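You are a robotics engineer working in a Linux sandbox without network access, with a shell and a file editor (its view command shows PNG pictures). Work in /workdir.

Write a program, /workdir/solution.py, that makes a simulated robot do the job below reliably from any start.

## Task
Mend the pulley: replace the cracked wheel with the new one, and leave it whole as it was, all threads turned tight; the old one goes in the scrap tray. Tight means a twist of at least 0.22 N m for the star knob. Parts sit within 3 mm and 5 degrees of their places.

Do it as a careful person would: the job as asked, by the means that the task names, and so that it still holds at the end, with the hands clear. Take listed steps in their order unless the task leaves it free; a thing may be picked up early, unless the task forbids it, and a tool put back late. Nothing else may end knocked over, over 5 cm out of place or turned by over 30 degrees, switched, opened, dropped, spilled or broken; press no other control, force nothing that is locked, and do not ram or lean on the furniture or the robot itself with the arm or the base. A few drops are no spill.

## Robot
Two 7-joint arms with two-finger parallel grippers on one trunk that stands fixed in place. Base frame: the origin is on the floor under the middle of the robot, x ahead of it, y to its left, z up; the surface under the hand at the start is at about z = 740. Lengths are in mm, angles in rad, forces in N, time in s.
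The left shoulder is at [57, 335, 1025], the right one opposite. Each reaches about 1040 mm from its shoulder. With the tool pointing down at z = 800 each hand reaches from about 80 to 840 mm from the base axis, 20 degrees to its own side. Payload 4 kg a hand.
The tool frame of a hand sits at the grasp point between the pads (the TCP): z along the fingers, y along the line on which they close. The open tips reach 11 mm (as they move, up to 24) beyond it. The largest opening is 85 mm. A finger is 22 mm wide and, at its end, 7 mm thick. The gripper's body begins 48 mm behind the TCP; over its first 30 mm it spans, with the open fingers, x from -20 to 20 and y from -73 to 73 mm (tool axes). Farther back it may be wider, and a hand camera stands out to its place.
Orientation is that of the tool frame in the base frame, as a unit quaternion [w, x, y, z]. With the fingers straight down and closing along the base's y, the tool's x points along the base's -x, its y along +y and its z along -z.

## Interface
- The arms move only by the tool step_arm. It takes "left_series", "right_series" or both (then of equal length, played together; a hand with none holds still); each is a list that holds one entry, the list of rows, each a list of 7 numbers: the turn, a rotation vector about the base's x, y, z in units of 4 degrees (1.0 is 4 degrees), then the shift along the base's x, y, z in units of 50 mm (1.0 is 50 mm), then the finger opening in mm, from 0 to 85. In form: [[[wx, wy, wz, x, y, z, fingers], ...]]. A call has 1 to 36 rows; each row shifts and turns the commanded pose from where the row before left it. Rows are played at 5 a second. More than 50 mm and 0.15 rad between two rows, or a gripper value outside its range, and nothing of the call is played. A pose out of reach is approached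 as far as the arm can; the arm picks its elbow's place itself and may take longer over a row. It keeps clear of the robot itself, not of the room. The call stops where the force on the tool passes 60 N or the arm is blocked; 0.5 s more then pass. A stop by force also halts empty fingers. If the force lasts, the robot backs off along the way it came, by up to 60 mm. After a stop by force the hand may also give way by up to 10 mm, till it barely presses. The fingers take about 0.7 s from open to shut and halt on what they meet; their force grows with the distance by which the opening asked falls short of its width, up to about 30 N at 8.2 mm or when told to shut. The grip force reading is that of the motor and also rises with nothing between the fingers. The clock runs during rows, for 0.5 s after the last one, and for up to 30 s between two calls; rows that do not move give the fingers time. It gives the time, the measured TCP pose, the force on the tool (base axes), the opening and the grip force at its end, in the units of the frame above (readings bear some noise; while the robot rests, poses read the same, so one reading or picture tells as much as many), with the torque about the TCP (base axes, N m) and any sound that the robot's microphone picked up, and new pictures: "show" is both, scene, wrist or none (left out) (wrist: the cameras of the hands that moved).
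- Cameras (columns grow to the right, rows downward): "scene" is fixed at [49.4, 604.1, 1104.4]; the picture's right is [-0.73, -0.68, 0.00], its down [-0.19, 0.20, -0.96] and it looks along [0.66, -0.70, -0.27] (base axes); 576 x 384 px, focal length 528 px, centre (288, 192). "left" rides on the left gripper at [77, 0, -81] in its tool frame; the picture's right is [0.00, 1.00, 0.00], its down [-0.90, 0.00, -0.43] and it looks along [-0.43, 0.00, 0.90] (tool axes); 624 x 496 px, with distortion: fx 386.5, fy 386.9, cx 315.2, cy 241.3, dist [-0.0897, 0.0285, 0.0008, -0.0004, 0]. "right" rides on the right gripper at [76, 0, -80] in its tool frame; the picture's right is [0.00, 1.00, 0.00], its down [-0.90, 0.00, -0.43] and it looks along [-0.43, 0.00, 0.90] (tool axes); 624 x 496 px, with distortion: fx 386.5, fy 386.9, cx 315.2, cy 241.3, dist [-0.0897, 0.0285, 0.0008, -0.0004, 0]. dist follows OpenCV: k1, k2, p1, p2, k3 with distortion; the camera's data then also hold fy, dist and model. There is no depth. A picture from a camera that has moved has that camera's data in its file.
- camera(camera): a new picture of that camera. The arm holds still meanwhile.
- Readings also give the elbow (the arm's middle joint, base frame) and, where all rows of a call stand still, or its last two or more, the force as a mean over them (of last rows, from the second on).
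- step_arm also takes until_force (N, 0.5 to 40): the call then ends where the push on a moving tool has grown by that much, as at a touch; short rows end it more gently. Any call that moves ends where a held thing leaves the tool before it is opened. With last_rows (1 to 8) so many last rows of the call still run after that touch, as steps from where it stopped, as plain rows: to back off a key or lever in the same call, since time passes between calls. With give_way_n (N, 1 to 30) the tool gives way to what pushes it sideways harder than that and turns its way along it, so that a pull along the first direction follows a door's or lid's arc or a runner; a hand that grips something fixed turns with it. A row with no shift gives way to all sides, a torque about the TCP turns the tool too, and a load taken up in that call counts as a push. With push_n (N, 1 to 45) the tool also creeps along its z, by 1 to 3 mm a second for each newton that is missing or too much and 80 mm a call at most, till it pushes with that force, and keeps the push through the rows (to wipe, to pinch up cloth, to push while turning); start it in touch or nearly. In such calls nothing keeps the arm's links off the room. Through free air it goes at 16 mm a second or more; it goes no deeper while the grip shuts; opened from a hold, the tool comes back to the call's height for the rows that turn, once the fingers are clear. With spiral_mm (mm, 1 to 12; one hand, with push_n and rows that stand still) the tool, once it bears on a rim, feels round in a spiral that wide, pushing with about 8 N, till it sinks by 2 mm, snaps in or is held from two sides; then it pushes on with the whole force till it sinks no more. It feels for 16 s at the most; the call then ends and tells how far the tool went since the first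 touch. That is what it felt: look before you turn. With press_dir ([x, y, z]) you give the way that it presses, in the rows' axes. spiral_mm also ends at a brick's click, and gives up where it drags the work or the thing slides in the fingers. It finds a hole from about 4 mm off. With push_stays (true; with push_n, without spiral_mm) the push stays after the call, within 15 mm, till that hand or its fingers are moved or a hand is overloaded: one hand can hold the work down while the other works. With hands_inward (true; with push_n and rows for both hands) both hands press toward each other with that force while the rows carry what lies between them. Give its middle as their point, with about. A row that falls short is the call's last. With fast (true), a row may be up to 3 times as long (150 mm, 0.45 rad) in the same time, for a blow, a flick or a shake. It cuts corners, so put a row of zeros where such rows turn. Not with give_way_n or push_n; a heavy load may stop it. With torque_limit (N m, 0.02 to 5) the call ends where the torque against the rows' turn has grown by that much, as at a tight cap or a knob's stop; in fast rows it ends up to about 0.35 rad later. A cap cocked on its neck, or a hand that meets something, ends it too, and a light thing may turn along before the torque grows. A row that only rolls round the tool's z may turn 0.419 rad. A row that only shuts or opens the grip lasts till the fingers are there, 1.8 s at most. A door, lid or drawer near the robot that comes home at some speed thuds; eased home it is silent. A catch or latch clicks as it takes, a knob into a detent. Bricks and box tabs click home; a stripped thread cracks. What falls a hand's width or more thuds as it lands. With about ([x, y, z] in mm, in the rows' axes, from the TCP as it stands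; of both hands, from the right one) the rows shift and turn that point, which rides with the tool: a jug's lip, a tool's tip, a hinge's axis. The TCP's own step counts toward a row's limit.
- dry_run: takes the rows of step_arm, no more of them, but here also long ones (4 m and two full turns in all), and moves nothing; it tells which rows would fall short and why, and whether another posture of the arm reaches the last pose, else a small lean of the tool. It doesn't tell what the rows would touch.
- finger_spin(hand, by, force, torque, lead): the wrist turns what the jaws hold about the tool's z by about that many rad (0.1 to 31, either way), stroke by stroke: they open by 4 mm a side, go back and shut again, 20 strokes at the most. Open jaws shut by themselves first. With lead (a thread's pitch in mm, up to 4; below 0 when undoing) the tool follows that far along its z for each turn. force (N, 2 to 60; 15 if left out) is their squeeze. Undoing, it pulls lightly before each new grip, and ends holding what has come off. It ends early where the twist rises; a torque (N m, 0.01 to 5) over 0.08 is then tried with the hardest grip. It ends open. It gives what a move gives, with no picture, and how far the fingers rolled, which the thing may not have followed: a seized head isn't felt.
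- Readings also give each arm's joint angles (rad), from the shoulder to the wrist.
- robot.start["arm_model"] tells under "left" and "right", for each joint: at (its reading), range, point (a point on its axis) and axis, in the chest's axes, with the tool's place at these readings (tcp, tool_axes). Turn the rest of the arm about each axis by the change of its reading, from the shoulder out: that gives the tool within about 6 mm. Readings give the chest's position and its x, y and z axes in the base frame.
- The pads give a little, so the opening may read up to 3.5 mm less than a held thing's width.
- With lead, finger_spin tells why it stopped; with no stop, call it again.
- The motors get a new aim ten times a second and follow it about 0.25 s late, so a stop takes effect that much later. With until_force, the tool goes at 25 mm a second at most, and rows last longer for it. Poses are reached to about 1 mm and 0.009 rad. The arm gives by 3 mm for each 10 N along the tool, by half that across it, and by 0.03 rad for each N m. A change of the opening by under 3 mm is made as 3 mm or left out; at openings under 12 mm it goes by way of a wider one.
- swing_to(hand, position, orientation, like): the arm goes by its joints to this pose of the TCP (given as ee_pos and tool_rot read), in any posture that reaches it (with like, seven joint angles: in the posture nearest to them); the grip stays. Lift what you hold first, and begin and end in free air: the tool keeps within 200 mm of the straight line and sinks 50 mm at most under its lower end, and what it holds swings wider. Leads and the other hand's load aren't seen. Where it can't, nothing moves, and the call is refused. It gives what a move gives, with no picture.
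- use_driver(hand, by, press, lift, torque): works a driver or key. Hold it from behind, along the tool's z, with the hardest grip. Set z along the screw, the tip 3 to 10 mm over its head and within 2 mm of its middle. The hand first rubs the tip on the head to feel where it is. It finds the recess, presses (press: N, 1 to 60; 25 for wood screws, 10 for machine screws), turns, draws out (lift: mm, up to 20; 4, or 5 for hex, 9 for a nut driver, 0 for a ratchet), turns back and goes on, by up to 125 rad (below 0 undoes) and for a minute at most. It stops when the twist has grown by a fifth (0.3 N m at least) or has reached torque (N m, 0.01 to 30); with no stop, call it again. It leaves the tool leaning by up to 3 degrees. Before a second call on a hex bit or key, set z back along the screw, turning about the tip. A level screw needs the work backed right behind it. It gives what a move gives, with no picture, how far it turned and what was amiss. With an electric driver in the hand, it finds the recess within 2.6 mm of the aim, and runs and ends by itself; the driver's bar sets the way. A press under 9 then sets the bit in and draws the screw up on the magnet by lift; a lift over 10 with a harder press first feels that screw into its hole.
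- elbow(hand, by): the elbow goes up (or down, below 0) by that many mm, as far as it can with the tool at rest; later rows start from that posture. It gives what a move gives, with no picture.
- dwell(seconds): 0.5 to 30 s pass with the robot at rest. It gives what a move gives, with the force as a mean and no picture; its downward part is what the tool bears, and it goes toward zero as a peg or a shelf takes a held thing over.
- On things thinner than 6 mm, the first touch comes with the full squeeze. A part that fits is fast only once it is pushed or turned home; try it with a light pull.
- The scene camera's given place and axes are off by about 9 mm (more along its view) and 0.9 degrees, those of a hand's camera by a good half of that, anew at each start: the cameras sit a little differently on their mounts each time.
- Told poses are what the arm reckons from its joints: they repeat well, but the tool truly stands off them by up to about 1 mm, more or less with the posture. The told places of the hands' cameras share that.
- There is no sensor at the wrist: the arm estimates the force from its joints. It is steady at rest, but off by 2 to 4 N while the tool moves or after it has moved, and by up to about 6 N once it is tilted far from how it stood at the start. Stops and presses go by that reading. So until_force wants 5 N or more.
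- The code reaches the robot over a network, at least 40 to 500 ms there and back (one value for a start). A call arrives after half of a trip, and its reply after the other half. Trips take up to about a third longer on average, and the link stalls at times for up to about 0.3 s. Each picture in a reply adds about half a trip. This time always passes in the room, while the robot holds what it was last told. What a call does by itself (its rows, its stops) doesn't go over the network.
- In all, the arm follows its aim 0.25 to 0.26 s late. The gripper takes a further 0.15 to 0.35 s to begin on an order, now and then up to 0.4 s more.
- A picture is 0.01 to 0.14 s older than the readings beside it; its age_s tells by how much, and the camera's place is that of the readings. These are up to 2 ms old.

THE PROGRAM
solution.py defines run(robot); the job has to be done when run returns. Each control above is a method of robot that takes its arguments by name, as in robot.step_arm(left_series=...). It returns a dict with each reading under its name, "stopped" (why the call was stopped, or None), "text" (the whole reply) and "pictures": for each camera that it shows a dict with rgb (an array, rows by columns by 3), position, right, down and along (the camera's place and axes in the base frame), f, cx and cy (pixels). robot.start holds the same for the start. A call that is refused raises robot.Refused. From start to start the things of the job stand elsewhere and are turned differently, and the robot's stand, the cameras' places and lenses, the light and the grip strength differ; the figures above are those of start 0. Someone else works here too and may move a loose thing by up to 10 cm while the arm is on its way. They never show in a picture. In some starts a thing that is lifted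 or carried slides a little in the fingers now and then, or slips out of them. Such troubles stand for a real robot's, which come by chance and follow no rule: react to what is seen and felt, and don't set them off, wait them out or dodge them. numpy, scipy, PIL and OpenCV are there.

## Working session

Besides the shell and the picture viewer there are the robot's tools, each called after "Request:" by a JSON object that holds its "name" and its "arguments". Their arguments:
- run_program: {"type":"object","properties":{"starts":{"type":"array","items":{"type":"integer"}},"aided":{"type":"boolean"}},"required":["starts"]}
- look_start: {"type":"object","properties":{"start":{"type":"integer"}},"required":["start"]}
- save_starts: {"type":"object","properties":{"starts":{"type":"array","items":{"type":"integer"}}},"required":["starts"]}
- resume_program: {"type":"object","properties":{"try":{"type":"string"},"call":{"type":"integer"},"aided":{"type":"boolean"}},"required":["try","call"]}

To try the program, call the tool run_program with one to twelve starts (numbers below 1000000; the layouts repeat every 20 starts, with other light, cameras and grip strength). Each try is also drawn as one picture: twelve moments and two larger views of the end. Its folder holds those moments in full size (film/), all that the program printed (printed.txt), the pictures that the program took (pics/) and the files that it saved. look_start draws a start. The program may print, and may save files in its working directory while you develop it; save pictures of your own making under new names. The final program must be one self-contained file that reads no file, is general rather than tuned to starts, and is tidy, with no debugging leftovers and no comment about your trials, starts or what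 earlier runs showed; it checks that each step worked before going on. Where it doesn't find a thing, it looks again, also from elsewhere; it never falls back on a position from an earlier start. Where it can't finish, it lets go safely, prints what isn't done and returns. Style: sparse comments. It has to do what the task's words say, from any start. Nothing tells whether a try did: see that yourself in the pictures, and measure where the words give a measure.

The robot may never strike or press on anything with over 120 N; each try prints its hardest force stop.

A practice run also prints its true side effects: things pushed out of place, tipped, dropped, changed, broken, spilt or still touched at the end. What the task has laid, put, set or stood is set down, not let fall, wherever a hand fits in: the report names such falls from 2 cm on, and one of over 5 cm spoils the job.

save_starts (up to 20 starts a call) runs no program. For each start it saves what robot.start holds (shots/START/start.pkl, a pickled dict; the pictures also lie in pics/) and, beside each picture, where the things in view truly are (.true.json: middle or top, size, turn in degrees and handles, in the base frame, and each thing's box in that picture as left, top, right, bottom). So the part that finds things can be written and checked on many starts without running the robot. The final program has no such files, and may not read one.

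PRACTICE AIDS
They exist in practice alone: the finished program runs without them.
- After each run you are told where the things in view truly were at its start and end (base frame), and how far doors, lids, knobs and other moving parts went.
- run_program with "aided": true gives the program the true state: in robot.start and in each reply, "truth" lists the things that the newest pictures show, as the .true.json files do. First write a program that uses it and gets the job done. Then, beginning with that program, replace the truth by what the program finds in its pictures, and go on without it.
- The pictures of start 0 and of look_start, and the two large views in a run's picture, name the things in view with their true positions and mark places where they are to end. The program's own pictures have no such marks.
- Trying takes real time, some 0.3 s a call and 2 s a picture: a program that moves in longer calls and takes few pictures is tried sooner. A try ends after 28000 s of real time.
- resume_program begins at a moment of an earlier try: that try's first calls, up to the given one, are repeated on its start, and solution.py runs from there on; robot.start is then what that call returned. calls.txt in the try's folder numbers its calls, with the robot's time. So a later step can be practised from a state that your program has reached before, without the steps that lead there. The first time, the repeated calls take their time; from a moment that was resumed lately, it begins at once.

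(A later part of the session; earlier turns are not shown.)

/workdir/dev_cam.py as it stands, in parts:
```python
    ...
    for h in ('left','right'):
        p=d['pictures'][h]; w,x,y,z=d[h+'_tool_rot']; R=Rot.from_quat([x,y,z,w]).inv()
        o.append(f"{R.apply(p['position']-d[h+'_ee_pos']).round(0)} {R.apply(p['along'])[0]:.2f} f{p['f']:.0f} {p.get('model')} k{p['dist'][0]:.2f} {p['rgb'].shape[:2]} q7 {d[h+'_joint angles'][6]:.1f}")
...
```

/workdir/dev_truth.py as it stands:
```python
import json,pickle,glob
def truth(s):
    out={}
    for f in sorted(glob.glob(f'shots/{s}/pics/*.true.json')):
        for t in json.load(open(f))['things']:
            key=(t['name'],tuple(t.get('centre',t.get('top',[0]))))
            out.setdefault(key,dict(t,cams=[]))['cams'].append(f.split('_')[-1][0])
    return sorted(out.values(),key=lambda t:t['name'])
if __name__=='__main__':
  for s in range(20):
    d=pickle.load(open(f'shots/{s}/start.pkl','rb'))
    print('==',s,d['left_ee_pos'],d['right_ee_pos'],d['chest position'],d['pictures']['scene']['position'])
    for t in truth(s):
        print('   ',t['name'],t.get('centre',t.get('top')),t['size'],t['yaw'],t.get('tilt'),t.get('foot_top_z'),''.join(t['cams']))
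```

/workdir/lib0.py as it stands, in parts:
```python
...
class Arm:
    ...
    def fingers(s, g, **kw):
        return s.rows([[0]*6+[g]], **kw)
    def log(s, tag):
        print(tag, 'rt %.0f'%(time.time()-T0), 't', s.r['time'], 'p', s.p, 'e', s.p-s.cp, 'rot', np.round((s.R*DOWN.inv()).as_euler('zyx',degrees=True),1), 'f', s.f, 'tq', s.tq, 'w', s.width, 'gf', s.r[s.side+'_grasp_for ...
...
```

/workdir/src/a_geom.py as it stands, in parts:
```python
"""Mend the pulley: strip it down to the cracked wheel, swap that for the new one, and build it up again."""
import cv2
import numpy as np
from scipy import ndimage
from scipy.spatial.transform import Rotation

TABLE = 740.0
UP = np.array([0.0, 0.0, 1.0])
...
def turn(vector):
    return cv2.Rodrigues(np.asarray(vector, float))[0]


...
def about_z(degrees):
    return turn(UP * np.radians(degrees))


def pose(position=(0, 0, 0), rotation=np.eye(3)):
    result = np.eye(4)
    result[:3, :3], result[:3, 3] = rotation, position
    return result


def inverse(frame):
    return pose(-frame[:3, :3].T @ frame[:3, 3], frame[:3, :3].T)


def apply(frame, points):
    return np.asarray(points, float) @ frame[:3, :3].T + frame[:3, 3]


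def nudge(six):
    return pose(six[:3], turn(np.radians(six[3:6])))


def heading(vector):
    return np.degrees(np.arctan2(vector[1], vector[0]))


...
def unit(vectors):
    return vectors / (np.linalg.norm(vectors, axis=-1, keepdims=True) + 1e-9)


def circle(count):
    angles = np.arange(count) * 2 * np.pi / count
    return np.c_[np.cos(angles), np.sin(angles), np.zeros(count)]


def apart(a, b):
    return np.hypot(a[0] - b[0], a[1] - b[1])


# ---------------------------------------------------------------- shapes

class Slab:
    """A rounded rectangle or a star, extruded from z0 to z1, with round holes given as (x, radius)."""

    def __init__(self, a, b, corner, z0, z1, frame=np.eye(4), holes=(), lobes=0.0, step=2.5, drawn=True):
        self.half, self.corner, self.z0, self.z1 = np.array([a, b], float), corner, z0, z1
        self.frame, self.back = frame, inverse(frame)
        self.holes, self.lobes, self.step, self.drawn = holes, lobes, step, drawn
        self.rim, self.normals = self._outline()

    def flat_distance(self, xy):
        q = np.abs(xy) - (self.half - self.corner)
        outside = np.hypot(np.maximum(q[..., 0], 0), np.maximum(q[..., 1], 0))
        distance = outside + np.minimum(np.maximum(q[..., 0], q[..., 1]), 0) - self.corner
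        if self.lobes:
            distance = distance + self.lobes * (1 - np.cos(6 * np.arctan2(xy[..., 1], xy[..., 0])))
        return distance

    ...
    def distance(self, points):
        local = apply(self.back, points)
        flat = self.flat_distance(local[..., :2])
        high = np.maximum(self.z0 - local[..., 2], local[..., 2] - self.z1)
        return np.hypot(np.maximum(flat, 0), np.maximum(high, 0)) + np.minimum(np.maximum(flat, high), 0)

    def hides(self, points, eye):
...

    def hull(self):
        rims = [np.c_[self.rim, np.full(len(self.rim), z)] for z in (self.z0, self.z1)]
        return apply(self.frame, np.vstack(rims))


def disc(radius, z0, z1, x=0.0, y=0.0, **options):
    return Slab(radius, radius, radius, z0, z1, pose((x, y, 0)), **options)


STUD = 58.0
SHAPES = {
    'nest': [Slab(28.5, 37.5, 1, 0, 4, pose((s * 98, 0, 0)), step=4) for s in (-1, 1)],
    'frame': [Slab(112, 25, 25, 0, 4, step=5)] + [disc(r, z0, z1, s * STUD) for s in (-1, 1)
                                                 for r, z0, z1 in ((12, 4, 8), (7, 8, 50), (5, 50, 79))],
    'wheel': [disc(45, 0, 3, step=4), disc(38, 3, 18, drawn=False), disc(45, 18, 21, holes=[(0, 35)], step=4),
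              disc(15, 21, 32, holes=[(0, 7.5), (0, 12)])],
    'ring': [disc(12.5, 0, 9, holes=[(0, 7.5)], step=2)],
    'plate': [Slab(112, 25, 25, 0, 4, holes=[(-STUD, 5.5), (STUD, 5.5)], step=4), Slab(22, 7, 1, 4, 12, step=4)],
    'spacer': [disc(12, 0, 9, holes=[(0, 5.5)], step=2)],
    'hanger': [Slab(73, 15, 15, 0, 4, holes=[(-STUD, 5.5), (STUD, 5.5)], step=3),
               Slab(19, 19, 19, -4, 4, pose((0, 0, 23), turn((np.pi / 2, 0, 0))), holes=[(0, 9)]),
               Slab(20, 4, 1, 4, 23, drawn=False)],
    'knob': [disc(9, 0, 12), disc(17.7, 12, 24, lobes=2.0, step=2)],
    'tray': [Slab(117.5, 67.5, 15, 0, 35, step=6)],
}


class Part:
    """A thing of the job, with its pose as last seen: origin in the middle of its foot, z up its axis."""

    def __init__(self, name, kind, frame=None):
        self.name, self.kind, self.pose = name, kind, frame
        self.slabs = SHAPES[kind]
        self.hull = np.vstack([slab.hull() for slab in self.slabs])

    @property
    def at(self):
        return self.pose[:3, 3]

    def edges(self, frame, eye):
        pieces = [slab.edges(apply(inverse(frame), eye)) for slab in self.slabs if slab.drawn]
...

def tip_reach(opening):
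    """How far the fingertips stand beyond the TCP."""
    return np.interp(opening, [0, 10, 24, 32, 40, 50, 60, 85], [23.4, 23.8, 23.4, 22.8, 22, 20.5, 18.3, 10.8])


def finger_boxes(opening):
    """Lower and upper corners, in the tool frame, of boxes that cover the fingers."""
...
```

View /workdir/view/a.png

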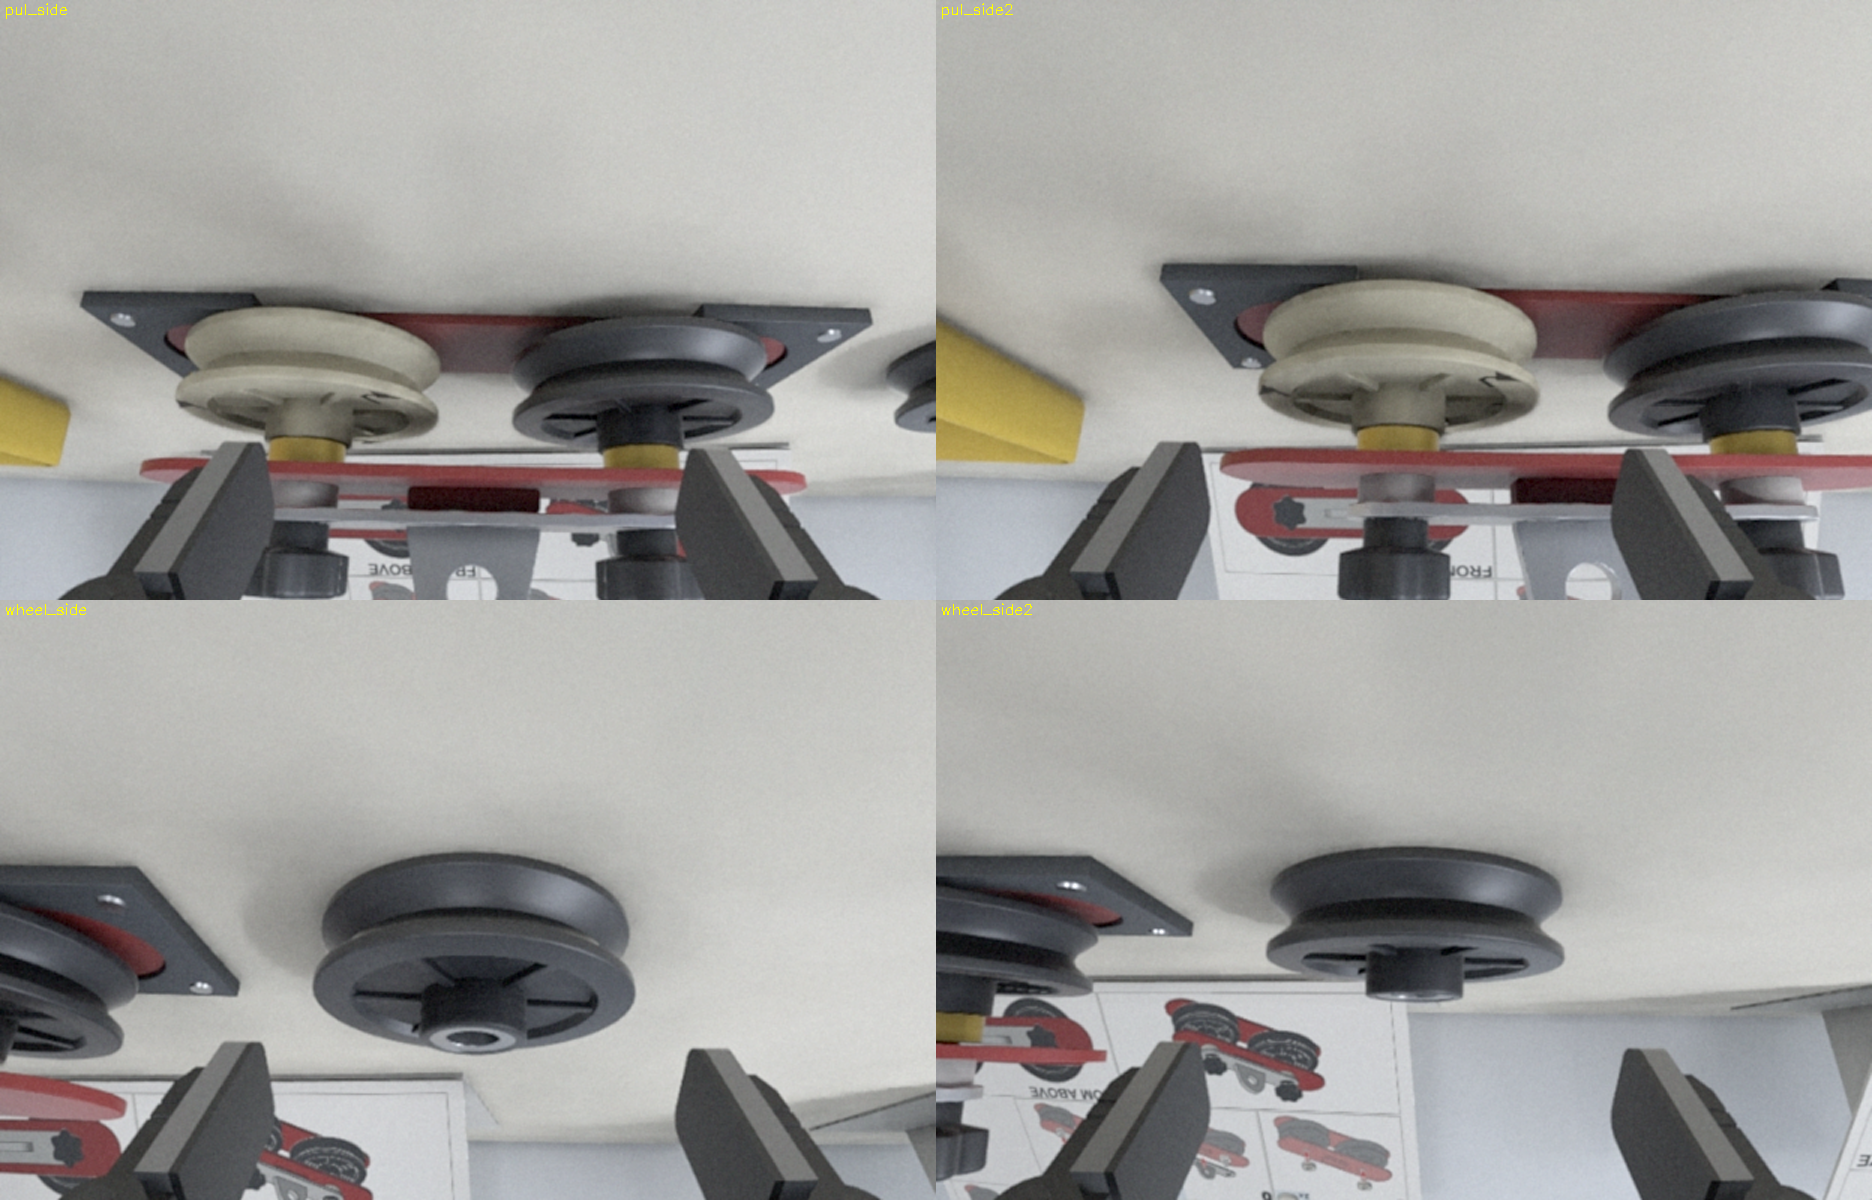

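```bash
cd /workdir && python3 - <<'EOF'
s=open('src/a_geom.py').read()
i=s.index("    def hull(self):")
s=s[:i]+'''    def hull(self):
        rims = [np.c_[self.rim, np.full(len(self.rim), z)] for z in (self.z0, self.z1)]
        return apply(self.frame, np.vstack(rims))

    def core(self):
        """Points just inside the rim, which show the slab's colour from any side."""
        inner = (self.rim * (1 - np.minimum(4 / self.half, 0.3)))[::3]
        return apply(self.frame, np.c_[inner, np.full(len(inner), (self.z0 + self.z1) / 2)])


def disc(radius, z0, z1, x=0.0, **options):
    return Slab(radius, radius, radius, z0, z1, pose((x, 0, 0)), **options)


STUD = 58.0
STUD_HOLES = [(-STUD, 5.4), (STUD, 5.4)]
SHAPES = {
    'nest': [Slab(28.4, 38, 1, 0, 5, pose((side * 98, 0, 0)), step=4) for side in (-1, 1)],
    'frame': [Slab(112.5, 25, 25, 0, 4, step=5)] + [disc(r, z0, z1, side * STUD) for side in (-1, 1)
                                                   for r, z0, z1 in ((12, 4, 8), (7, 8, 50), (5, 50, 78))],
    'wheel': [disc(45, 0, 3, step=4), disc(37, 3, 17.5, drawn=False), disc(45, 17.5, 21, holes=[(0, 35)], step=4),
              disc(15, 19, 32, holes=[(0, 7.4), (0, 12)])],
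    'ring': [disc(12.5, 0, 9, holes=[(0, 7.4)], step=2)],
    'plate': [Slab(112.5, 25, 25, 0, 4, holes=STUD_HOLES, step=4), Slab(22, 7, 1, 4, 12, step=4)],
    'spacer': [disc(11.5, 0, 9, holes=[(0, 5.4)], step=2)],
    'hanger': [Slab(72.5, 14.5, 14.5, 0, 4, holes=STUD_HOLES, step=3),
               Slab(18.5, 18.5, 18.5, -4, 4, pose((0, 0, 23), turn((np.pi / 2, 0, 0))), holes=[(0, 8.5)]),
               Slab(20.5, 4, 1, 4, 23, drawn=False)],
    'knob': [disc(10, 0, 10.5), disc(17.7, 10.5, 22.5, lobes=2, step=2)],
    'tray': [Slab(117.5, 67.5, 15, 0, 4, step=8), Slab(117.5, 67.5, 15, 33, 34, step=6, solid=False)],
}


class Part:
    """A thing of the job, with its pose as last seen: origin in the middle of its foot, z up its axis."""

    def __init__(self, name, kind, tint, seat=(0, 0)):
        self.name, self.kind, self.tint = name, kind, tint
        self.seat = pose((seat[0], 0, seat[1]))
        self.pose, self.mounted = None, False
        self.slabs = SHAPES[kind]
        self.hull = np.vstack([slab.hull() for slab in self.slabs])
        self.core = np.vstack([slab.core() for slab in self.slabs])
        self.length, self.width, self.height = self.hull.max(0)
        self.round = self.length < 1.5 * self.width

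    @property
    def at(self):
        return self.pose[:3, 3]

    @property
    def middle(self):
        return apply(self.pose, UP * self.height / 2)

    @property
    def points(self):
        return apply(self.pose, self.hull)

    def edges(self, eye):
        pieces = [slab.edges(apply(inverse(self.pose), eye)) for slab in self.slabs if slab.drawn]
        points, tangents = np.vstack([p for p, _ in pieces]), np.vstack([t for _, t in pieces])
        keep = ~self.hides(apply(self.pose, points), eye)
        return points[keep], tangents[keep]

    def hides(self, points, eye):
        back = inverse(self.pose)
        points, eye = apply(back, points), apply(back, eye)
        return np.any([slab.hides(points, eye) for slab in self.slabs if slab.solid], axis=0)

    def distance(self, points):
        local = apply(inverse(self.pose), points)
        return np.min([slab.distance(local) for slab in self.slabs], axis=0)


'''+s[s.index("def tip_reach"):]
s=s.replace("holes=(), lobes=0.0, step=2.5, drawn=True):","holes=(), lobes=0, step=2.5, drawn=True, solid=True):")
s=s.replace("self.holes, self.lobes, self.step, self.drawn = holes, lobes, step, drawn","self.holes, self.lobes, self.step, self.drawn, self.solid = holes, lobes, step, drawn, solid")
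s=s.replace("""        flat = self.flat_distance(local[..., :2])
        high""","""        flat = self.flat_distance(local[..., :2])
        if not self.solid:
            flat = np.abs(flat + 2) - 2
        high""")
s=s.replace('''def apart(a, b):
    return np.hypot(a[0] - b[0], a[1] - b[1])''','''def apart(a, b):
    return np.linalg.norm(np.asarray(a)[..., :2] - np.asarray(b)[..., :2], axis=-1)


def shifted(frame, shift):
    return pose(frame[:3, 3] + shift, frame[:3, :3])''')
s=s.replace("import cv2\n","from functools import cached_property\n\nimport cv2\n",1).replace("from scipy import ndimage\n","from scipy import ndimage\nfrom scipy.optimize import least_squares\n")
s=s.rstrip('\n')+'''


def box_points(low, high, step):
    axes = [np.linspace(a, b, int((b - a) / step) + 2) for a, b in zip(low, high)]
    points = np.stack(np.meshgrid(*axes), -1).reshape(-1, 3)
    return points[((points == low) | (points == high)).any(1)]


'''
open('src/a_geom.py','w').write(s)
EOF
cat > src/b_see.py <<'EOF'
# ---------------------------------------------------------------- measuring in pictures

class Shot:
    """A picture from a hand's camera. mount holds the measured error of that camera's told pose."""

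    def __init__(self, picture, mount, tool, opening):
        self.told = pose(picture['position'], np.column_stack([picture[k] for k in ('right', 'down', 'along')]))
        self.mount, self.tool, self.opening = mount, tool, opening
        self.focal = np.array([picture['f'], picture.get('fy', picture['f'])])
        self.centre = np.array([picture['cx'], picture['cy']])
        self.lens = np.asarray(picture.get('dist', np.zeros(5)), float)
        smooth = cv2.GaussianBlur(np.asarray(picture['rgb'], np.float32), (0, 0), 0.8)
        self.colour = smooth / table_colour(smooth)

    @property
    def camera(self):
        return self.told @ nudge(self.mount)

    def project(self, points):
        local = apply(inverse(self.camera), points)
        depth = np.maximum(local[..., 2], 1.0)
        x, y = np.clip(local[..., 0] / depth, -1.3, 1.3), np.clip(local[..., 1] / depth, -1.3, 1.3)
        k1, k2, p1, p2, k3 = self.lens
        r2 = np.minimum(x * x + y * y, 1.7)
        gain = 1 + r2 * (k1 + r2 * (k2 + r2 * k3))
        bent = np.stack([x * gain + 2 * p1 * x * y + p2 * (r2 + 2 * x * x),
                         y * gain + 2 * p2 * x * y + p1 * (r2 + 2 * y * y)], -1)
        return bent * self.focal + self.centre

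    def shows(self, points, blockers=()):
        """Which points lie in the picture, behind neither a finger nor one of the given parts."""
        pixels, eye = self.project(points), self.camera[:3, 3]
        seen = ((pixels > 4) & (pixels < np.array(self.colour.shape[1::-1]) - 5)).all(-1)
        start = apply(inverse(self.tool), points)
        ray = apply(inverse(self.tool), eye) - start + 1e-9
        for low, high in finger_boxes(self.opening):
            a, b = (low - 1 - start) / ray, (high + 1 - start) / ray
            seen &= np.maximum(np.minimum(a, b).max(-1), 0) > np.minimum(np.maximum(a, b).min(-1), 1)
        for part in blockers:
            if seen.any():
                seen[seen] = ~part.hides(points[seen], eye)
        return seen

    @cached_property
    def window(self):
        """1 at the pixels that look past the fingers."""
        mask = np.zeros(self.colour.shape[:2], np.uint8)
        mask[1:-1, 1:-1] = 1
        for low, high in finger_boxes(self.opening):
            outline = self.project(apply(self.tool, box_points(low - 1.5, high + 1.5, 12)))
            cv2.fillConvexPoly(mask, cv2.convexHull(outline.astype(np.int32)), 0)
        return cv2.erode(mask, np.ones((7, 7))).astype(np.float32)


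def sample(image, pixels):
    grid = pixels[None] if pixels.ndim == 2 else pixels
    values = cv2.remap(image, np.ascontiguousarray(grid, np.float32), None, cv2.INTER_LINEAR,
                       borderMode=cv2.BORDER_REPLICATE)
    return values[0] if pixels.ndim == 2 else values


def table_colour(image):
    """The commonest bright, nearly grey colour."""
    pixels = image[::4, ::4].reshape(-1, 3) + 1
    greyness = pixels.min(1) / pixels.max(1)
    pixels = pixels[greyness >= min(0.6, np.median(greyness))]
    light = pixels.sum(1)
    return np.median(pixels[light > 0.7 * np.percentile(light, 90)], axis=0)


def likeness(colours, tint):
    """From 0 to 1: how well colours, taken relative to the table's, fit a tint."""
    red, green, blue = np.moveaxis(colours + 0.03, -1, 0)
    if tint == 'red':
        return np.interp(red / green, [1.15, 1.45], [0, 1]) * np.interp(blue / green, [0.6, 0.8], [0, 1])
    if tint == 'yellow':
        return np.interp(blue / green, [0.68, 0.88], [1, 0]) * np.interp(red / green, [1.4, 1.7], [1, 0])
    grey = np.interp(red / green, [1.15, 1.4], [1, 0]) * np.interp(blue / green, [0.6, 0.8], [0, 1])
    return grey * (np.interp(green, [0.5, 0.7], [1, 0]) if tint == 'dark' else np.interp(green, [0.35, 0.55], [0, 1]))


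def visible_edges(part, shot, scene):
    points, tangents = part.edges(shot.camera[:3, 3])
    keep = shot.shows(apply(part.pose, points), [other for other in scene if other is not part])
    return points[keep], tangents[keep]


def nearest_edges(shot, frame, points, tangents, reach):
    """For each model point: the likeliest edge in the picture, its normal, its weight and how far off it lies."""
    pixels = shot.project(apply(frame, points))
    along = unit(shot.project(apply(frame, points + 0.2 * tangents)) - pixels)
    across = np.c_[along[:, 1], -along[:, 0]]
    offsets = np.arange(-reach - 1.5, reach + 1.6, 0.5)
    line = pixels[:, None] + offsets[None, :, None] * across[:, None]
    colour = np.mean([sample(shot.colour, line + k * along[:, None]) for k in (-1.2, 0, 1.2)], axis=0)
    slope = np.linalg.norm(colour[:, 4:] - colour[:, :-4], axis=-1)
    before, middle, after, offsets = slope[:, :-2], slope[:, 1:-1], slope[:, 2:], offsets[3:-3]
    contrast = middle / (colour[:, 3:-3].mean(-1) + 0.15)
    strength = ((middle >= before) & (middle > after)) * contrast ** 2 / (contrast ** 2 + 0.09 ** 2)
    best = np.argmax(strength * contrast ** 0.3 * np.exp(-(offsets / reach) ** 2), axis=1)
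    pick = np.arange(len(best)), best
    curve = np.minimum(before[pick] - 2 * middle[pick] + after[pick], -1e-6)
    miss = offsets[best] + 0.5 * np.clip(0.5 * (before[pick] - after[pick]) / curve, -0.5, 0.5)
    return pixels + miss[:, None] * across, across, strength[pick], miss


def adjust(parts, shots, scene, arrange, spread, reaches):
    """Fit the parts' edges to the pictures. arrange(numbers) moves the parts; spread says how freely."""
    free = np.diag(np.asarray(spread, float))[np.flatnonzero(spread)]
    numbers = np.zeros(len(free))
    for reach in reaches:
        arrange(numbers @ free)
        matches = []
        for shot in shots:
            for part in parts:
                points, tangents = visible_edges(part, shot, scene)
                if len(points):
                    matches.append((shot, part, points) + nearest_edges(shot, part.pose, points, tangents, reach))
        if not matches:
            break

        def misses(trial):
            arrange(trial @ free)
            return np.concatenate([((shot.project(apply(part.pose, points)) - found) * across).sum(1)
                                   for shot, part, points, found, across, _, _ in matches])

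        trust = np.concatenate([match[5] for match in matches])
        error = misses(numbers)
        slope = np.column_stack([(misses(numbers + 0.002 * axis) - error) / 0.002 for axis in np.eye(len(free))])
        step = np.zeros(len(free))
        for scale in np.geomspace(reach / 2, max(0.5, reach / 8), 6):
            weight = trust / (1 + ((error + slope @ step) / scale) ** 2)
            step = -np.linalg.solve(slope.T @ (slope * weight[:, None]) + np.eye(len(free)),
                                    slope.T @ (weight * error) + numbers)
        numbers = numbers + step
    arrange(numbers @ free)


def refine(parts, shots, scene, spread, reaches=(8, 5, 3), axes=np.eye(3)):
    """Move the parts, as one body, to where the pictures show them."""
    pivot = pose(parts[0].middle, axes)
    rest = [inverse(pivot) @ part.pose for part in parts]

    def arrange(numbers):
        for part, place in zip(parts, rest):
            part.pose = pivot @ nudge(numbers) @ place

    adjust(parts, shots, scene, arrange, spread, reaches)


def support(part, shots, scene):
    """From 0 to 1: how well the pictures bear out the part's outline and colour."""
    outline, colour = [], []
    for shot in shots:
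        points, tangents = visible_edges(part, shot, scene)
        if len(points):
            _, _, weight, miss = nearest_edges(shot, part.pose, points, tangents, 3)
            outline.extend(weight * np.exp(-(miss / 1.3) ** 2))
        core = apply(part.pose, part.core)
        core = core[shot.shows(core, [other for other in scene if other is not part])]
        if len(core):
            colour.extend(likeness(sample(shot.colour, shot.project(core)), part.tint))
    return np.sum(outline) / max(len(outline), 25) * min(1, np.mean(colour or [0]) / 0.7)


EOF
cat > src/c_find.py <<'EOF'
# ---------------------------------------------------------------- searching in pictures

class Survey:
    """Edges and colour of the pictures, laid on level planes over a patch of the table."""
    LAYER = 3.0

    def __init__(self, shots, tint, centre, radius, cell):
        self.shots, self.tint, self.cell = shots, tint, cell
        line = np.arange(-radius, radius + cell, cell)
        self.grid = np.stack(np.meshgrid(line + centre[0], line + centre[1], [0.0], indexing='ij'), -1)[:, :, 0]
        self.layers = {}

    def layer(self, z):
        """Edge strength with doubled direction, as complex numbers, and likeness to the tint."""
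        level = round(z / self.LAYER)
        if level not in self.layers:
            edge, like, count = 0, 0, 0
            for shot in self.shots:
                pixels = shot.project(self.grid + UP * level * self.LAYER)
                seen, colour = sample(shot.window, pixels), sample(shot.colour, pixels)
                dx, dy = np.gradient(np.log(colour + 0.15), axis=(0, 1))
                tensor = ((dx + 1j * dy) ** 2).sum(-1)
                edge += seen * tensor / (np.abs(tensor) + 0.06 ** 2)
                like += seen * likeness(colour, self.tint).astype(np.float32)
                count += seen
            count = np.maximum(count, 1)
            self.layers[level] = ndimage.gaussian_filter(edge / count, 0.7), like / count
        return self.layers[level]

    def gather(self, channel, points, weights):
        size = len(self.grid)
        total = np.zeros((size, size), np.float32)
        for (x, y, z), weight in zip(points, weights):
            i, j = round(x / self.cell), round(y / self.cell)
            source = self.layer(z)[channel][max(i, 0):size + min(i, 0), max(j, 0):size + min(j, 0)]
            total[max(-i, 0):size + min(-i, 0), max(-j, 0):size + min(-j, 0)] += (source * weight).real
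        return total / len(points)

    def candidates(self, part, attitudes, count, taken=()):
        """The likeliest poses of the part. attitudes are poses over the origin; taken are parts in the way."""
        model, found = Part(part.name, part.kind, part.tint), []
        for model.pose in attitudes:
            points, tangents = model.edges(UP * 1e5)
            thin = slice(None, None, 1 + len(points) // 90)
            way = tangents[thin] @ model.pose[:3, :3].T
            score = self.gather(0, apply(model.pose, points[thin]), np.complex64(-(way[:, 0] - 1j * way[:, 1]) ** 2))
            core = apply(model.pose, model.core[::1 + len(model.core) // 24])
            score *= self.gather(1, core, [1] * len(core))
            peaks = np.argwhere((score == cv2.dilate(score, np.ones((11, 11)))) & (score > 0.08))
            for i, j in peaks[np.argsort(-score[tuple(peaks.T)])[:8]]:
                found.append((score[i, j], shifted(model.pose, self.grid[i, j])))
        chosen = []
        for _, frame in sorted(found, key=lambda pair: -pair[0]):
            core = apply(frame, part.core)
            if any(np.abs(frame - other)[:3, 2:] .max(0) @ (15, 1) < 6 for other in chosen):
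                continue
            if not any((other.distance(core) < 0).mean() > 0.2 for other in taken):
                chosen.append(frame)
            if len(chosen) == count:
                break
        return chosen


def resting(part, lean, spin, floor=TABLE):
    """The pose, over the origin, of the part leaning about its x and turned about the vertical."""
    rotation = about_z(spin) @ turn((np.radians(lean), 0, 0))
    return pose(UP * (floor - (part.hull @ rotation[2]).min()), rotation)


def attitudes(part, leans, floor=TABLE):
    result = []
    for lean in leans:
        level = lean % 180 == 0
        period = 360 if not level else 60 if part.kind == 'knob' else 1 if part.round else 180
        result += [resting(part, lean, spin, floor) for spin in np.arange(0, period, min(15, 300 / part.length))]
    return result


EOF
cat > dev_v.py <<'EOF'
import pickle,glob,sys,time,os
src=''.join(open('/workdir/src/'+f).read() for f in sorted(os.listdir('/workdir/src')) if f[0] in 'abcdefgh' and f.endswith('.py'))
open('/tmp/src_all.py','w').write(src)
exec(compile(src,'/tmp/src_all.py','exec'))
np.set_printoptions(precision=2,suppress=True,linewidth=200)
def load(f,mount):
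    d=pickle.load(open(f,'rb'))
    if 'png' in d: d['pic']['rgb']=cv2.imdecode(d['png'],1)
    s=Shot(d['pic'],mount if mount is not None else d['mount'],pose(d['p'],d['R']),d['width']); s.truth=d.get('truth'); s.name=f.split('/')[-1][:-4]; s.d=d; s.rgb=d['pic']['rgb']
    if isinstance(s.truth,dict): s.truth=s.truth['things']
    return s
def draw(shot,parts,sc=2,crop=None):
    im=(255*np.clip(shot.rgb/table_colour(shot.rgb.astype('f'))*0.75,0,1)**0.7).astype(np.uint8)[...,::-1]
    im=cv2.resize(im,None,fx=sc,fy=sc,interpolation=cv2.INTER_CUBIC if sc>=1 else cv2.INTER_AREA)
    for p in parts:
        pts,_=visible_edges(p,shot,parts)
        for u in shot.project(apply(p.pose,pts)):
            u=np.round((u+.5)*sc-.5).astype(int); cv2.circle(im,tuple(map(int,u)),1 if sc>1.2 else 0,(0,255,0),-1)
    if crop is not None: im=im[int(crop[1]*sc):int(crop[3]*sc),int(crop[0]*sc):int(crop[2]*sc)].copy()
    cv2.putText(im,getattr(shot,'name',''),(4,14),0,0.5,(0,255,255),1)
    return im
def sheet(ims,cols,name='a'):
    h=max(i.shape[0] for i in ims);w=max(i.shape[1] for i in ims)
    M=np.zeros((h*-(-len(ims)//cols),w*cols,3),np.uint8)
    for k,i in enumerate(ims): M[k//cols*h:k//cols*h+i.shape[0],k%cols*w:k%cols*w+i.shape[1]]=i
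    cv2.imwrite('/workdir/view/'+name+'.png',M)
TINT=dict(plate='red',frame='red',hanger='pale',spacer='pale',wheel='dark',ring='yellow',knob='dark',nest='dark',tray='yellow')
def P(kind,x,y,z,yaw=0,tint=None):
    p=Part(kind,kind,tint or TINT[kind]); p.pose=pose((x,y,z),about_z(yaw)); return p
def start_shot(s,side,mount):
    d=pickle.load(open(f'/workdir/shots/{s}/start.pkl','rb')); w,x,y,z=d[side+'_tool_rot']
    sh=Shot(d['pictures'][side],mount,pose(d[side+'_ee_pos'],Rotation.from_quat([x,y,z,w]).as_matrix()),85); sh.rgb=d['pictures'][side]['rgb']; sh.name=f'{s}{side}'; return sh
EOF
cat > t1.py <<'EOF'
exec(open('dev_v.py').read())
from dev_truth import truth
for s in range(20):
    T=truth(s); c=[t['centre'] for t in T if t['name']=='side plate'][0]
    out=f'{s} '
    for side in ('left','right'):
        sh=start_shot(s,side,np.zeros(6)); t=time.time()
        p=P('plate',0,0,0)
        cs=Survey([sh],'red',(620,sh.tool[1,3]/2),450,3).candidates(p,attitudes(p,[0],790),3)
        out+=' | %.1fs'%(time.time()-t)
        for p.pose in cs:
            refine([p],[sh],[],[10,10,10,0,0,5]); out+=f' {np.round(p.at-c+[0,0,6]).astype(int)} {heading(p.pose[:,0]):.0f} {support(p,[sh],[]):.2f};'
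    print(out)
EOF
python3 t1.py
```

```text
0  | 0.5s [-6  0 -5] 89 0.41; [-48  19   9] 89 0.25; [-39  18  -6] 86 0.23; | 0.5s [-43 -31   5] 90 0.34; [-40 -59   1] 90 0.32; [-30 -72  -1] 97 0.17;
1  | 0.5s [-107  416    2] 89 0.22; [-108  450    6] 90 0.32; [-108  438    4] 89 0.29; | 0.5s [ 191 -121    7] 84 0.28; [206 -91   0] 83 0.29; [ 192 -121    7] 84 0.28;
2  | 0.4s [-7 -2  9] 90 0.38; [-35   6  -4] 89 0.24; [-21   1 -10] 74 0.28; | 0.4s [ 3 -6 -7] 90 0.39; [  4   0 -11] 90 0.41; [ 2 30 -6] 90 0.33;
3  | 0.4s [-2  4  0] 90 0.43; [-40  17   6] 90 0.26; [-30  27  -3] 84 0.17; | 0.4s [-2  0 -7] 90 0.57; [-33  -6   3] 105 0.29; [-45 -26 -18] 92 0.09;
4  | 0.4s [ 0 -1 -4] 90 0.53; [-42  15   1] 91 0.28; [-34  16  -5] 87 0.27; | 0.4s [-31 -11  -8] 92 0.32; [  2 -33  -1] 84 0.14; [ -5 -80   5] 82 0.17;
5  | 0.4s [-2  0 -1] 90 0.52; [-43   5 -18] 91 0.07; [-33  14  -6] 85 0.24; | 0.4s [-41 -23   9] 89 0.32; [-37 -46   2] 89 0.19; [-24 -33  -3] 97 0.24;
6  | 0.4s [-19  28 -16] 91 0.25; [ 13  -5 -10] 91 0.29; [ 4 82  8] 92 0.20; | 0.4s [  3 -38   2] 83 0.14; [ -3 -82   5] 89 0.21; [14  4 -1] 81 0.29;
7  | 0.4s [-44  19  18] 91 0.22; [-2  5  8] 91 0.48; [-12   5 -13] 75 0.26; | 0.4s [ -9   0 -10] 75 0.33; [ 7 -9 -1] 90 0.52; [-32 -13   7] 93 0.29;
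8  | 0.4s | 0.4s [-50 -28 -10] 93 0.10; [ 144 -129    9] 86 0.41; [ 144 -129    9] 86 0.41;
9  | 0.4s [-4  4  2] 90 0.43; [-4  4  2] 90 0.43; [-29   1 -19] 90 0.28; | 0.4s [-31 -26 -18] 89 0.27; [  6   2 -14] 86 0.26; [-42 -14   5] 90 0.28;
10  | 0.4s [-34  14   5] 91 0.31; [4 6 1] 91 0.31; [-36   8   9] 91 0.29; | 0.4s [ -4 -82   2] 76 0.14; [  -6 -113    1] 81 0.12; [-40 -33 -11] 98 0.12;
11  | 0.4s [-100  475  -14] 90 0.32; [-110  429    2] 90 0.20; [-111  454    4] 90 0.26; | 0.4s
12  | 0.4s [-5  0 -4] 90 0.51; [-34  22  -8] 83 0.20; [-48  16  10] 90 0.23; | 0.4s [-45 -30 -11] 93 0.11; [-26  -1   0] 105 0.36; [-31   2 -18] 95 0.19;
13  | 0.4s [ 3  4 -4] 90 0.53; [-30  32  -1] 84 0.17; [-41  14   4] 90 0.23; | 0.4s [  9 -37  -8] 82 0.15; [-32 -36  -3] 88 0.27; [ 1 -3  1] 90 0.36;
14  | 0.4s [-47  14 -14] 90 0.14; [-11  12  -2] 90 0.32; [-52   2  -8] 85 0.10; | 0.4s [ 154 -106    8] 90 0.29; [ 148 -166   14] 86 0.19; [ 180 -102   -9] 82 0.24;
15  | 0.4s [-97 472  -8] 89 0.42; [-105  428    3] 89 0.22; [-21  20 -10] 78 0.27; | 0.4s [ 182 -100    3] 83 0.21; [ 174 -160    4] 81 0.20; [196 -73   1] 76 0.15;
16  | 0.4s [-10  -6   7] 90 0.37; [-4 -6  7] 94 0.26; [-39   0  -4] 90 0.23; | 0.4s [-3 -5  3] 90 0.32; [  1 -37  -2] 85 0.15; [-31 -20 -19] 94 0.19;
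17  | 0.4s [-108  408  -10] 90 0.19; [-114  416    0] 90 0.19; [-124  418   14] 91 0.19; | 0.4s [-23  38  -2] 87 0.38; [-28   9  -4] 84 0.31; [-31 -24 -22] 90 0.08;
18  | 0.4s | 0.4s [ 187 -116   -1] 100 0.19; [ 177 -163   13] 98 0.20; [ 170 -113   15] 97 0.22;
19  | 0.4s [ 1 -1 -5] 90 0.55; [-32  14  -4] 86 0.25; [-37  10  -9] 91 0.22; | 0.4s [-2  1 -8] 90 0.51; [-53 -21  18] 90 0.27; [-45 -28 -18] 94 0.11;
```

```bash
cd /workdir && grep -h -i "leant" runs/008_*/printed.txt | cut -c1-300 | sort | uniq -c | head; grep -l -i "leant" runs/008_*/printed.txt; head -30 runs/008_start1/printed.txt | cut -c1-220; python3 - <<'EOF'
from dev_truth import truth
import numpy as np
for s in range(20):
    T=truth(s); c=np.array([t['centre'] for t in T if t['name']=='side plate'][0])
    print(s,c[:2],[(t['name'][:5],(np.array(t['centre'])-c)[:2].astype(int).tolist())+((t['size'],t['yaw']) if t['name']=='leaflet' else ()) for t in T if t['name']=='leaflet' or t['name']=='wheel' and t['centre'][2]<760])
EOF
```

```text
      2    | ['the right upper arm leant on something, up to 34 N', 'stops so far: 1']
      1    | ['the right upper arm leant on something, up to 37 N', 'stops so far: 1']
      4    | ['the right upper arm leant on something, up to 4 N', 'stops so far: 1']
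      1    | ['the right upper arm leant on something, up to 41 N', 'stops so far: 1']
     11    | ['the right upper arm leant on something, up to 5 N', 'stops so far: 1']
      2    | ['the right upper arm leant on something, up to 6 N', 'stops so far: 1']
      1    | ['the right upper arm leant on something, up to 7 N', 'stops so far: 1']
      1    | ['the right upper arm leant on something, up to 9 N', 'stops so far: 1']
runs/008_start1/printed.txt
runs/008_start11/printed.txt
runs/008_start17/printed.txt
runs/008_start8/printed.txt
abs 1798967057.521312
pulley [695. 140. 796.] wheel [755. 422. 756.]
cal rt 6 t 7.2 p [694.8 109.7 880.4] e [-0.2 -0.3  0.4] f [-1.3 -0.9 -0.7] tz -0.02 w 85.2 gf 0.1 q [-0.6   0.42  3.  ]
cal rt 9 t 10.8 p [695.  107.6 882.3] e [  0.   -2.4 -17.7] f [-0.4  0.3  0.3] tz 0.02 w 85.2 gf 0.1 q [-1.6   0.45  3.06]
cal rt 10 t 12.6 p [694.1 107.4 881. ] e [29.1 -2.6  1. ] f [-0.3  0.3  0.3] tz -0.16 w 85.2 gf 0.0 q [-1.67  0.47  3.06]
cal rt 12 t 14.6 p [693.1 107.3 881.4] e [ -1.9  -2.7 -18.6] f [-0.5  0.  -0.6] tz -0.15 w 85.2 gf 0.0 q [-1.67  0.5   3.05]
   stopped: stopped in row 9 (right hand): the arm was blocked (upper arm on something outside); the commanded pose is now the measured one
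   | ['the right upper arm leant on something, up to 34 N', 'stops so far: 1']
   | ['stops so far: 1']
   | ['stops so far: 1']
cal rt 25 t 33.1 p [695.9 168.7 880. ] e [ 0.9 -1.3  0. ] f [-1.6 -1.4 -1.6] tz -0.07 w 85.2 gf 0.0 q [-1.1   0.8   2.75]
   | ['stops so far: 1']
cal rt 28 t 37.2 p [695.7 168.5 900.8] e [ 0.7 -1.5  0.8] f [-0.8 -0.7 -1.5] tz -0.05 w 85.2 gf 0.1 q [-0.9   0.75  1.25]
   | ['stops so far: 1']
cal rt 31 t 41.3 p [664.8 169.3 880. ] e [-0.2 -0.7  0. ] f [-0.6 -0.6 -1. ] tz -0.15 w 85.2 gf 0.0 q [-0.65  0.98 -0.3 ]
   | ['stops so far: 1']
cal rt 34 t 45.4 p [695.6 169.4 901.2] e [ 0.6 -0.6  1.2] f [ 0.2 -1.7 -0.4] tz -0.24 w 85.2 gf 0.1 q [-0.32  0.77 -1.69]
   | ['stops so far: 1']
   | ['stops so far: 1']
wheel [755. 422. 756.]
   | ['stops so far: 1']
wheel [755. 422. 756.]
   | ['stops so far: 1']
   | ['stops so far: 1']
wheel (array([755., 422., 756.]), 42.0, 0)
   | ['stops so far: 1']
grip rt 47 t 64.4 p [754.4 421.8 786.4] e [-0.6 -0.2  0.9] f [ 0.9 -1.8  0. ] tz 0.06 w 28.7 gf 34.5 q [-1.2   0.56  2.84]
(array([-0.63,  0.24, 30.4 ]), (42.0, 0))
   | ['stops so far: 1']
t 66.7 w 28.7 34.8 (array([-0.53,  0.5 , 30.6 ]), (42.0, 0))
0 [645.  90.] [('wheel', [-2, 211])]
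1 [695. 140.] [('wheel', [60, 282])]
2 [545.  40.] [('leafl', [273, -45], [420.0, 193.0, 265.0], -77.0), ('wheel', [70, 299])]
3 [645.  90.] [('wheel', [5, 206])]
4 [595.  40.] [('wheel', [-30, 224])]
5 [645.  90.] [('leafl', [225, 119], [420.0, 193.0, 265.0], -81.0), ('wheel', [-9, 251])]
6 [595.  90.] [('leafl', [267, 84], [420.0, 193.0, 265.0], -76.0), ('wheel', [29, 311])]
7 [595. -10.] [('wheel', [-43, 220])]
8 [695. 140.] [('wheel', [-21, 256])]
9 [595.  40.] [('leafl', [231, -54], [420.0, 193.0, 265.0], -91.0), ('wheel', [77, 265])]
10 [595.  40.] [('leafl', [227, 23], [420.0, 193.0, 265.0], -106.0), ('wheel', [-32, 240])]
11 [695. 140.] [('wheel', [179, 231])]
12 [645.  40.] [('wheel', [-69, 287])]
13 [595.  40.] [('wheel', [26, 334])]
14 [695. 140.] [('wheel', [-128, 258])]
15 [695. -10.] [('wheel', [63, 186])]
16 [545.  40.] [('leafl', [162, 77], [420.0, 193.0, 265.0], -89.0), ('wheel', [-142, 132])]
17 [695.  40.] [('leafl', [197, 91], [420.0, 193.0, 265.0], -86.0), ('wheel', [-4, 250])]
18 [695. 140.] [('wheel', [1, 262])]
19 [595.  40.] [('wheel', [14, 229])]
```

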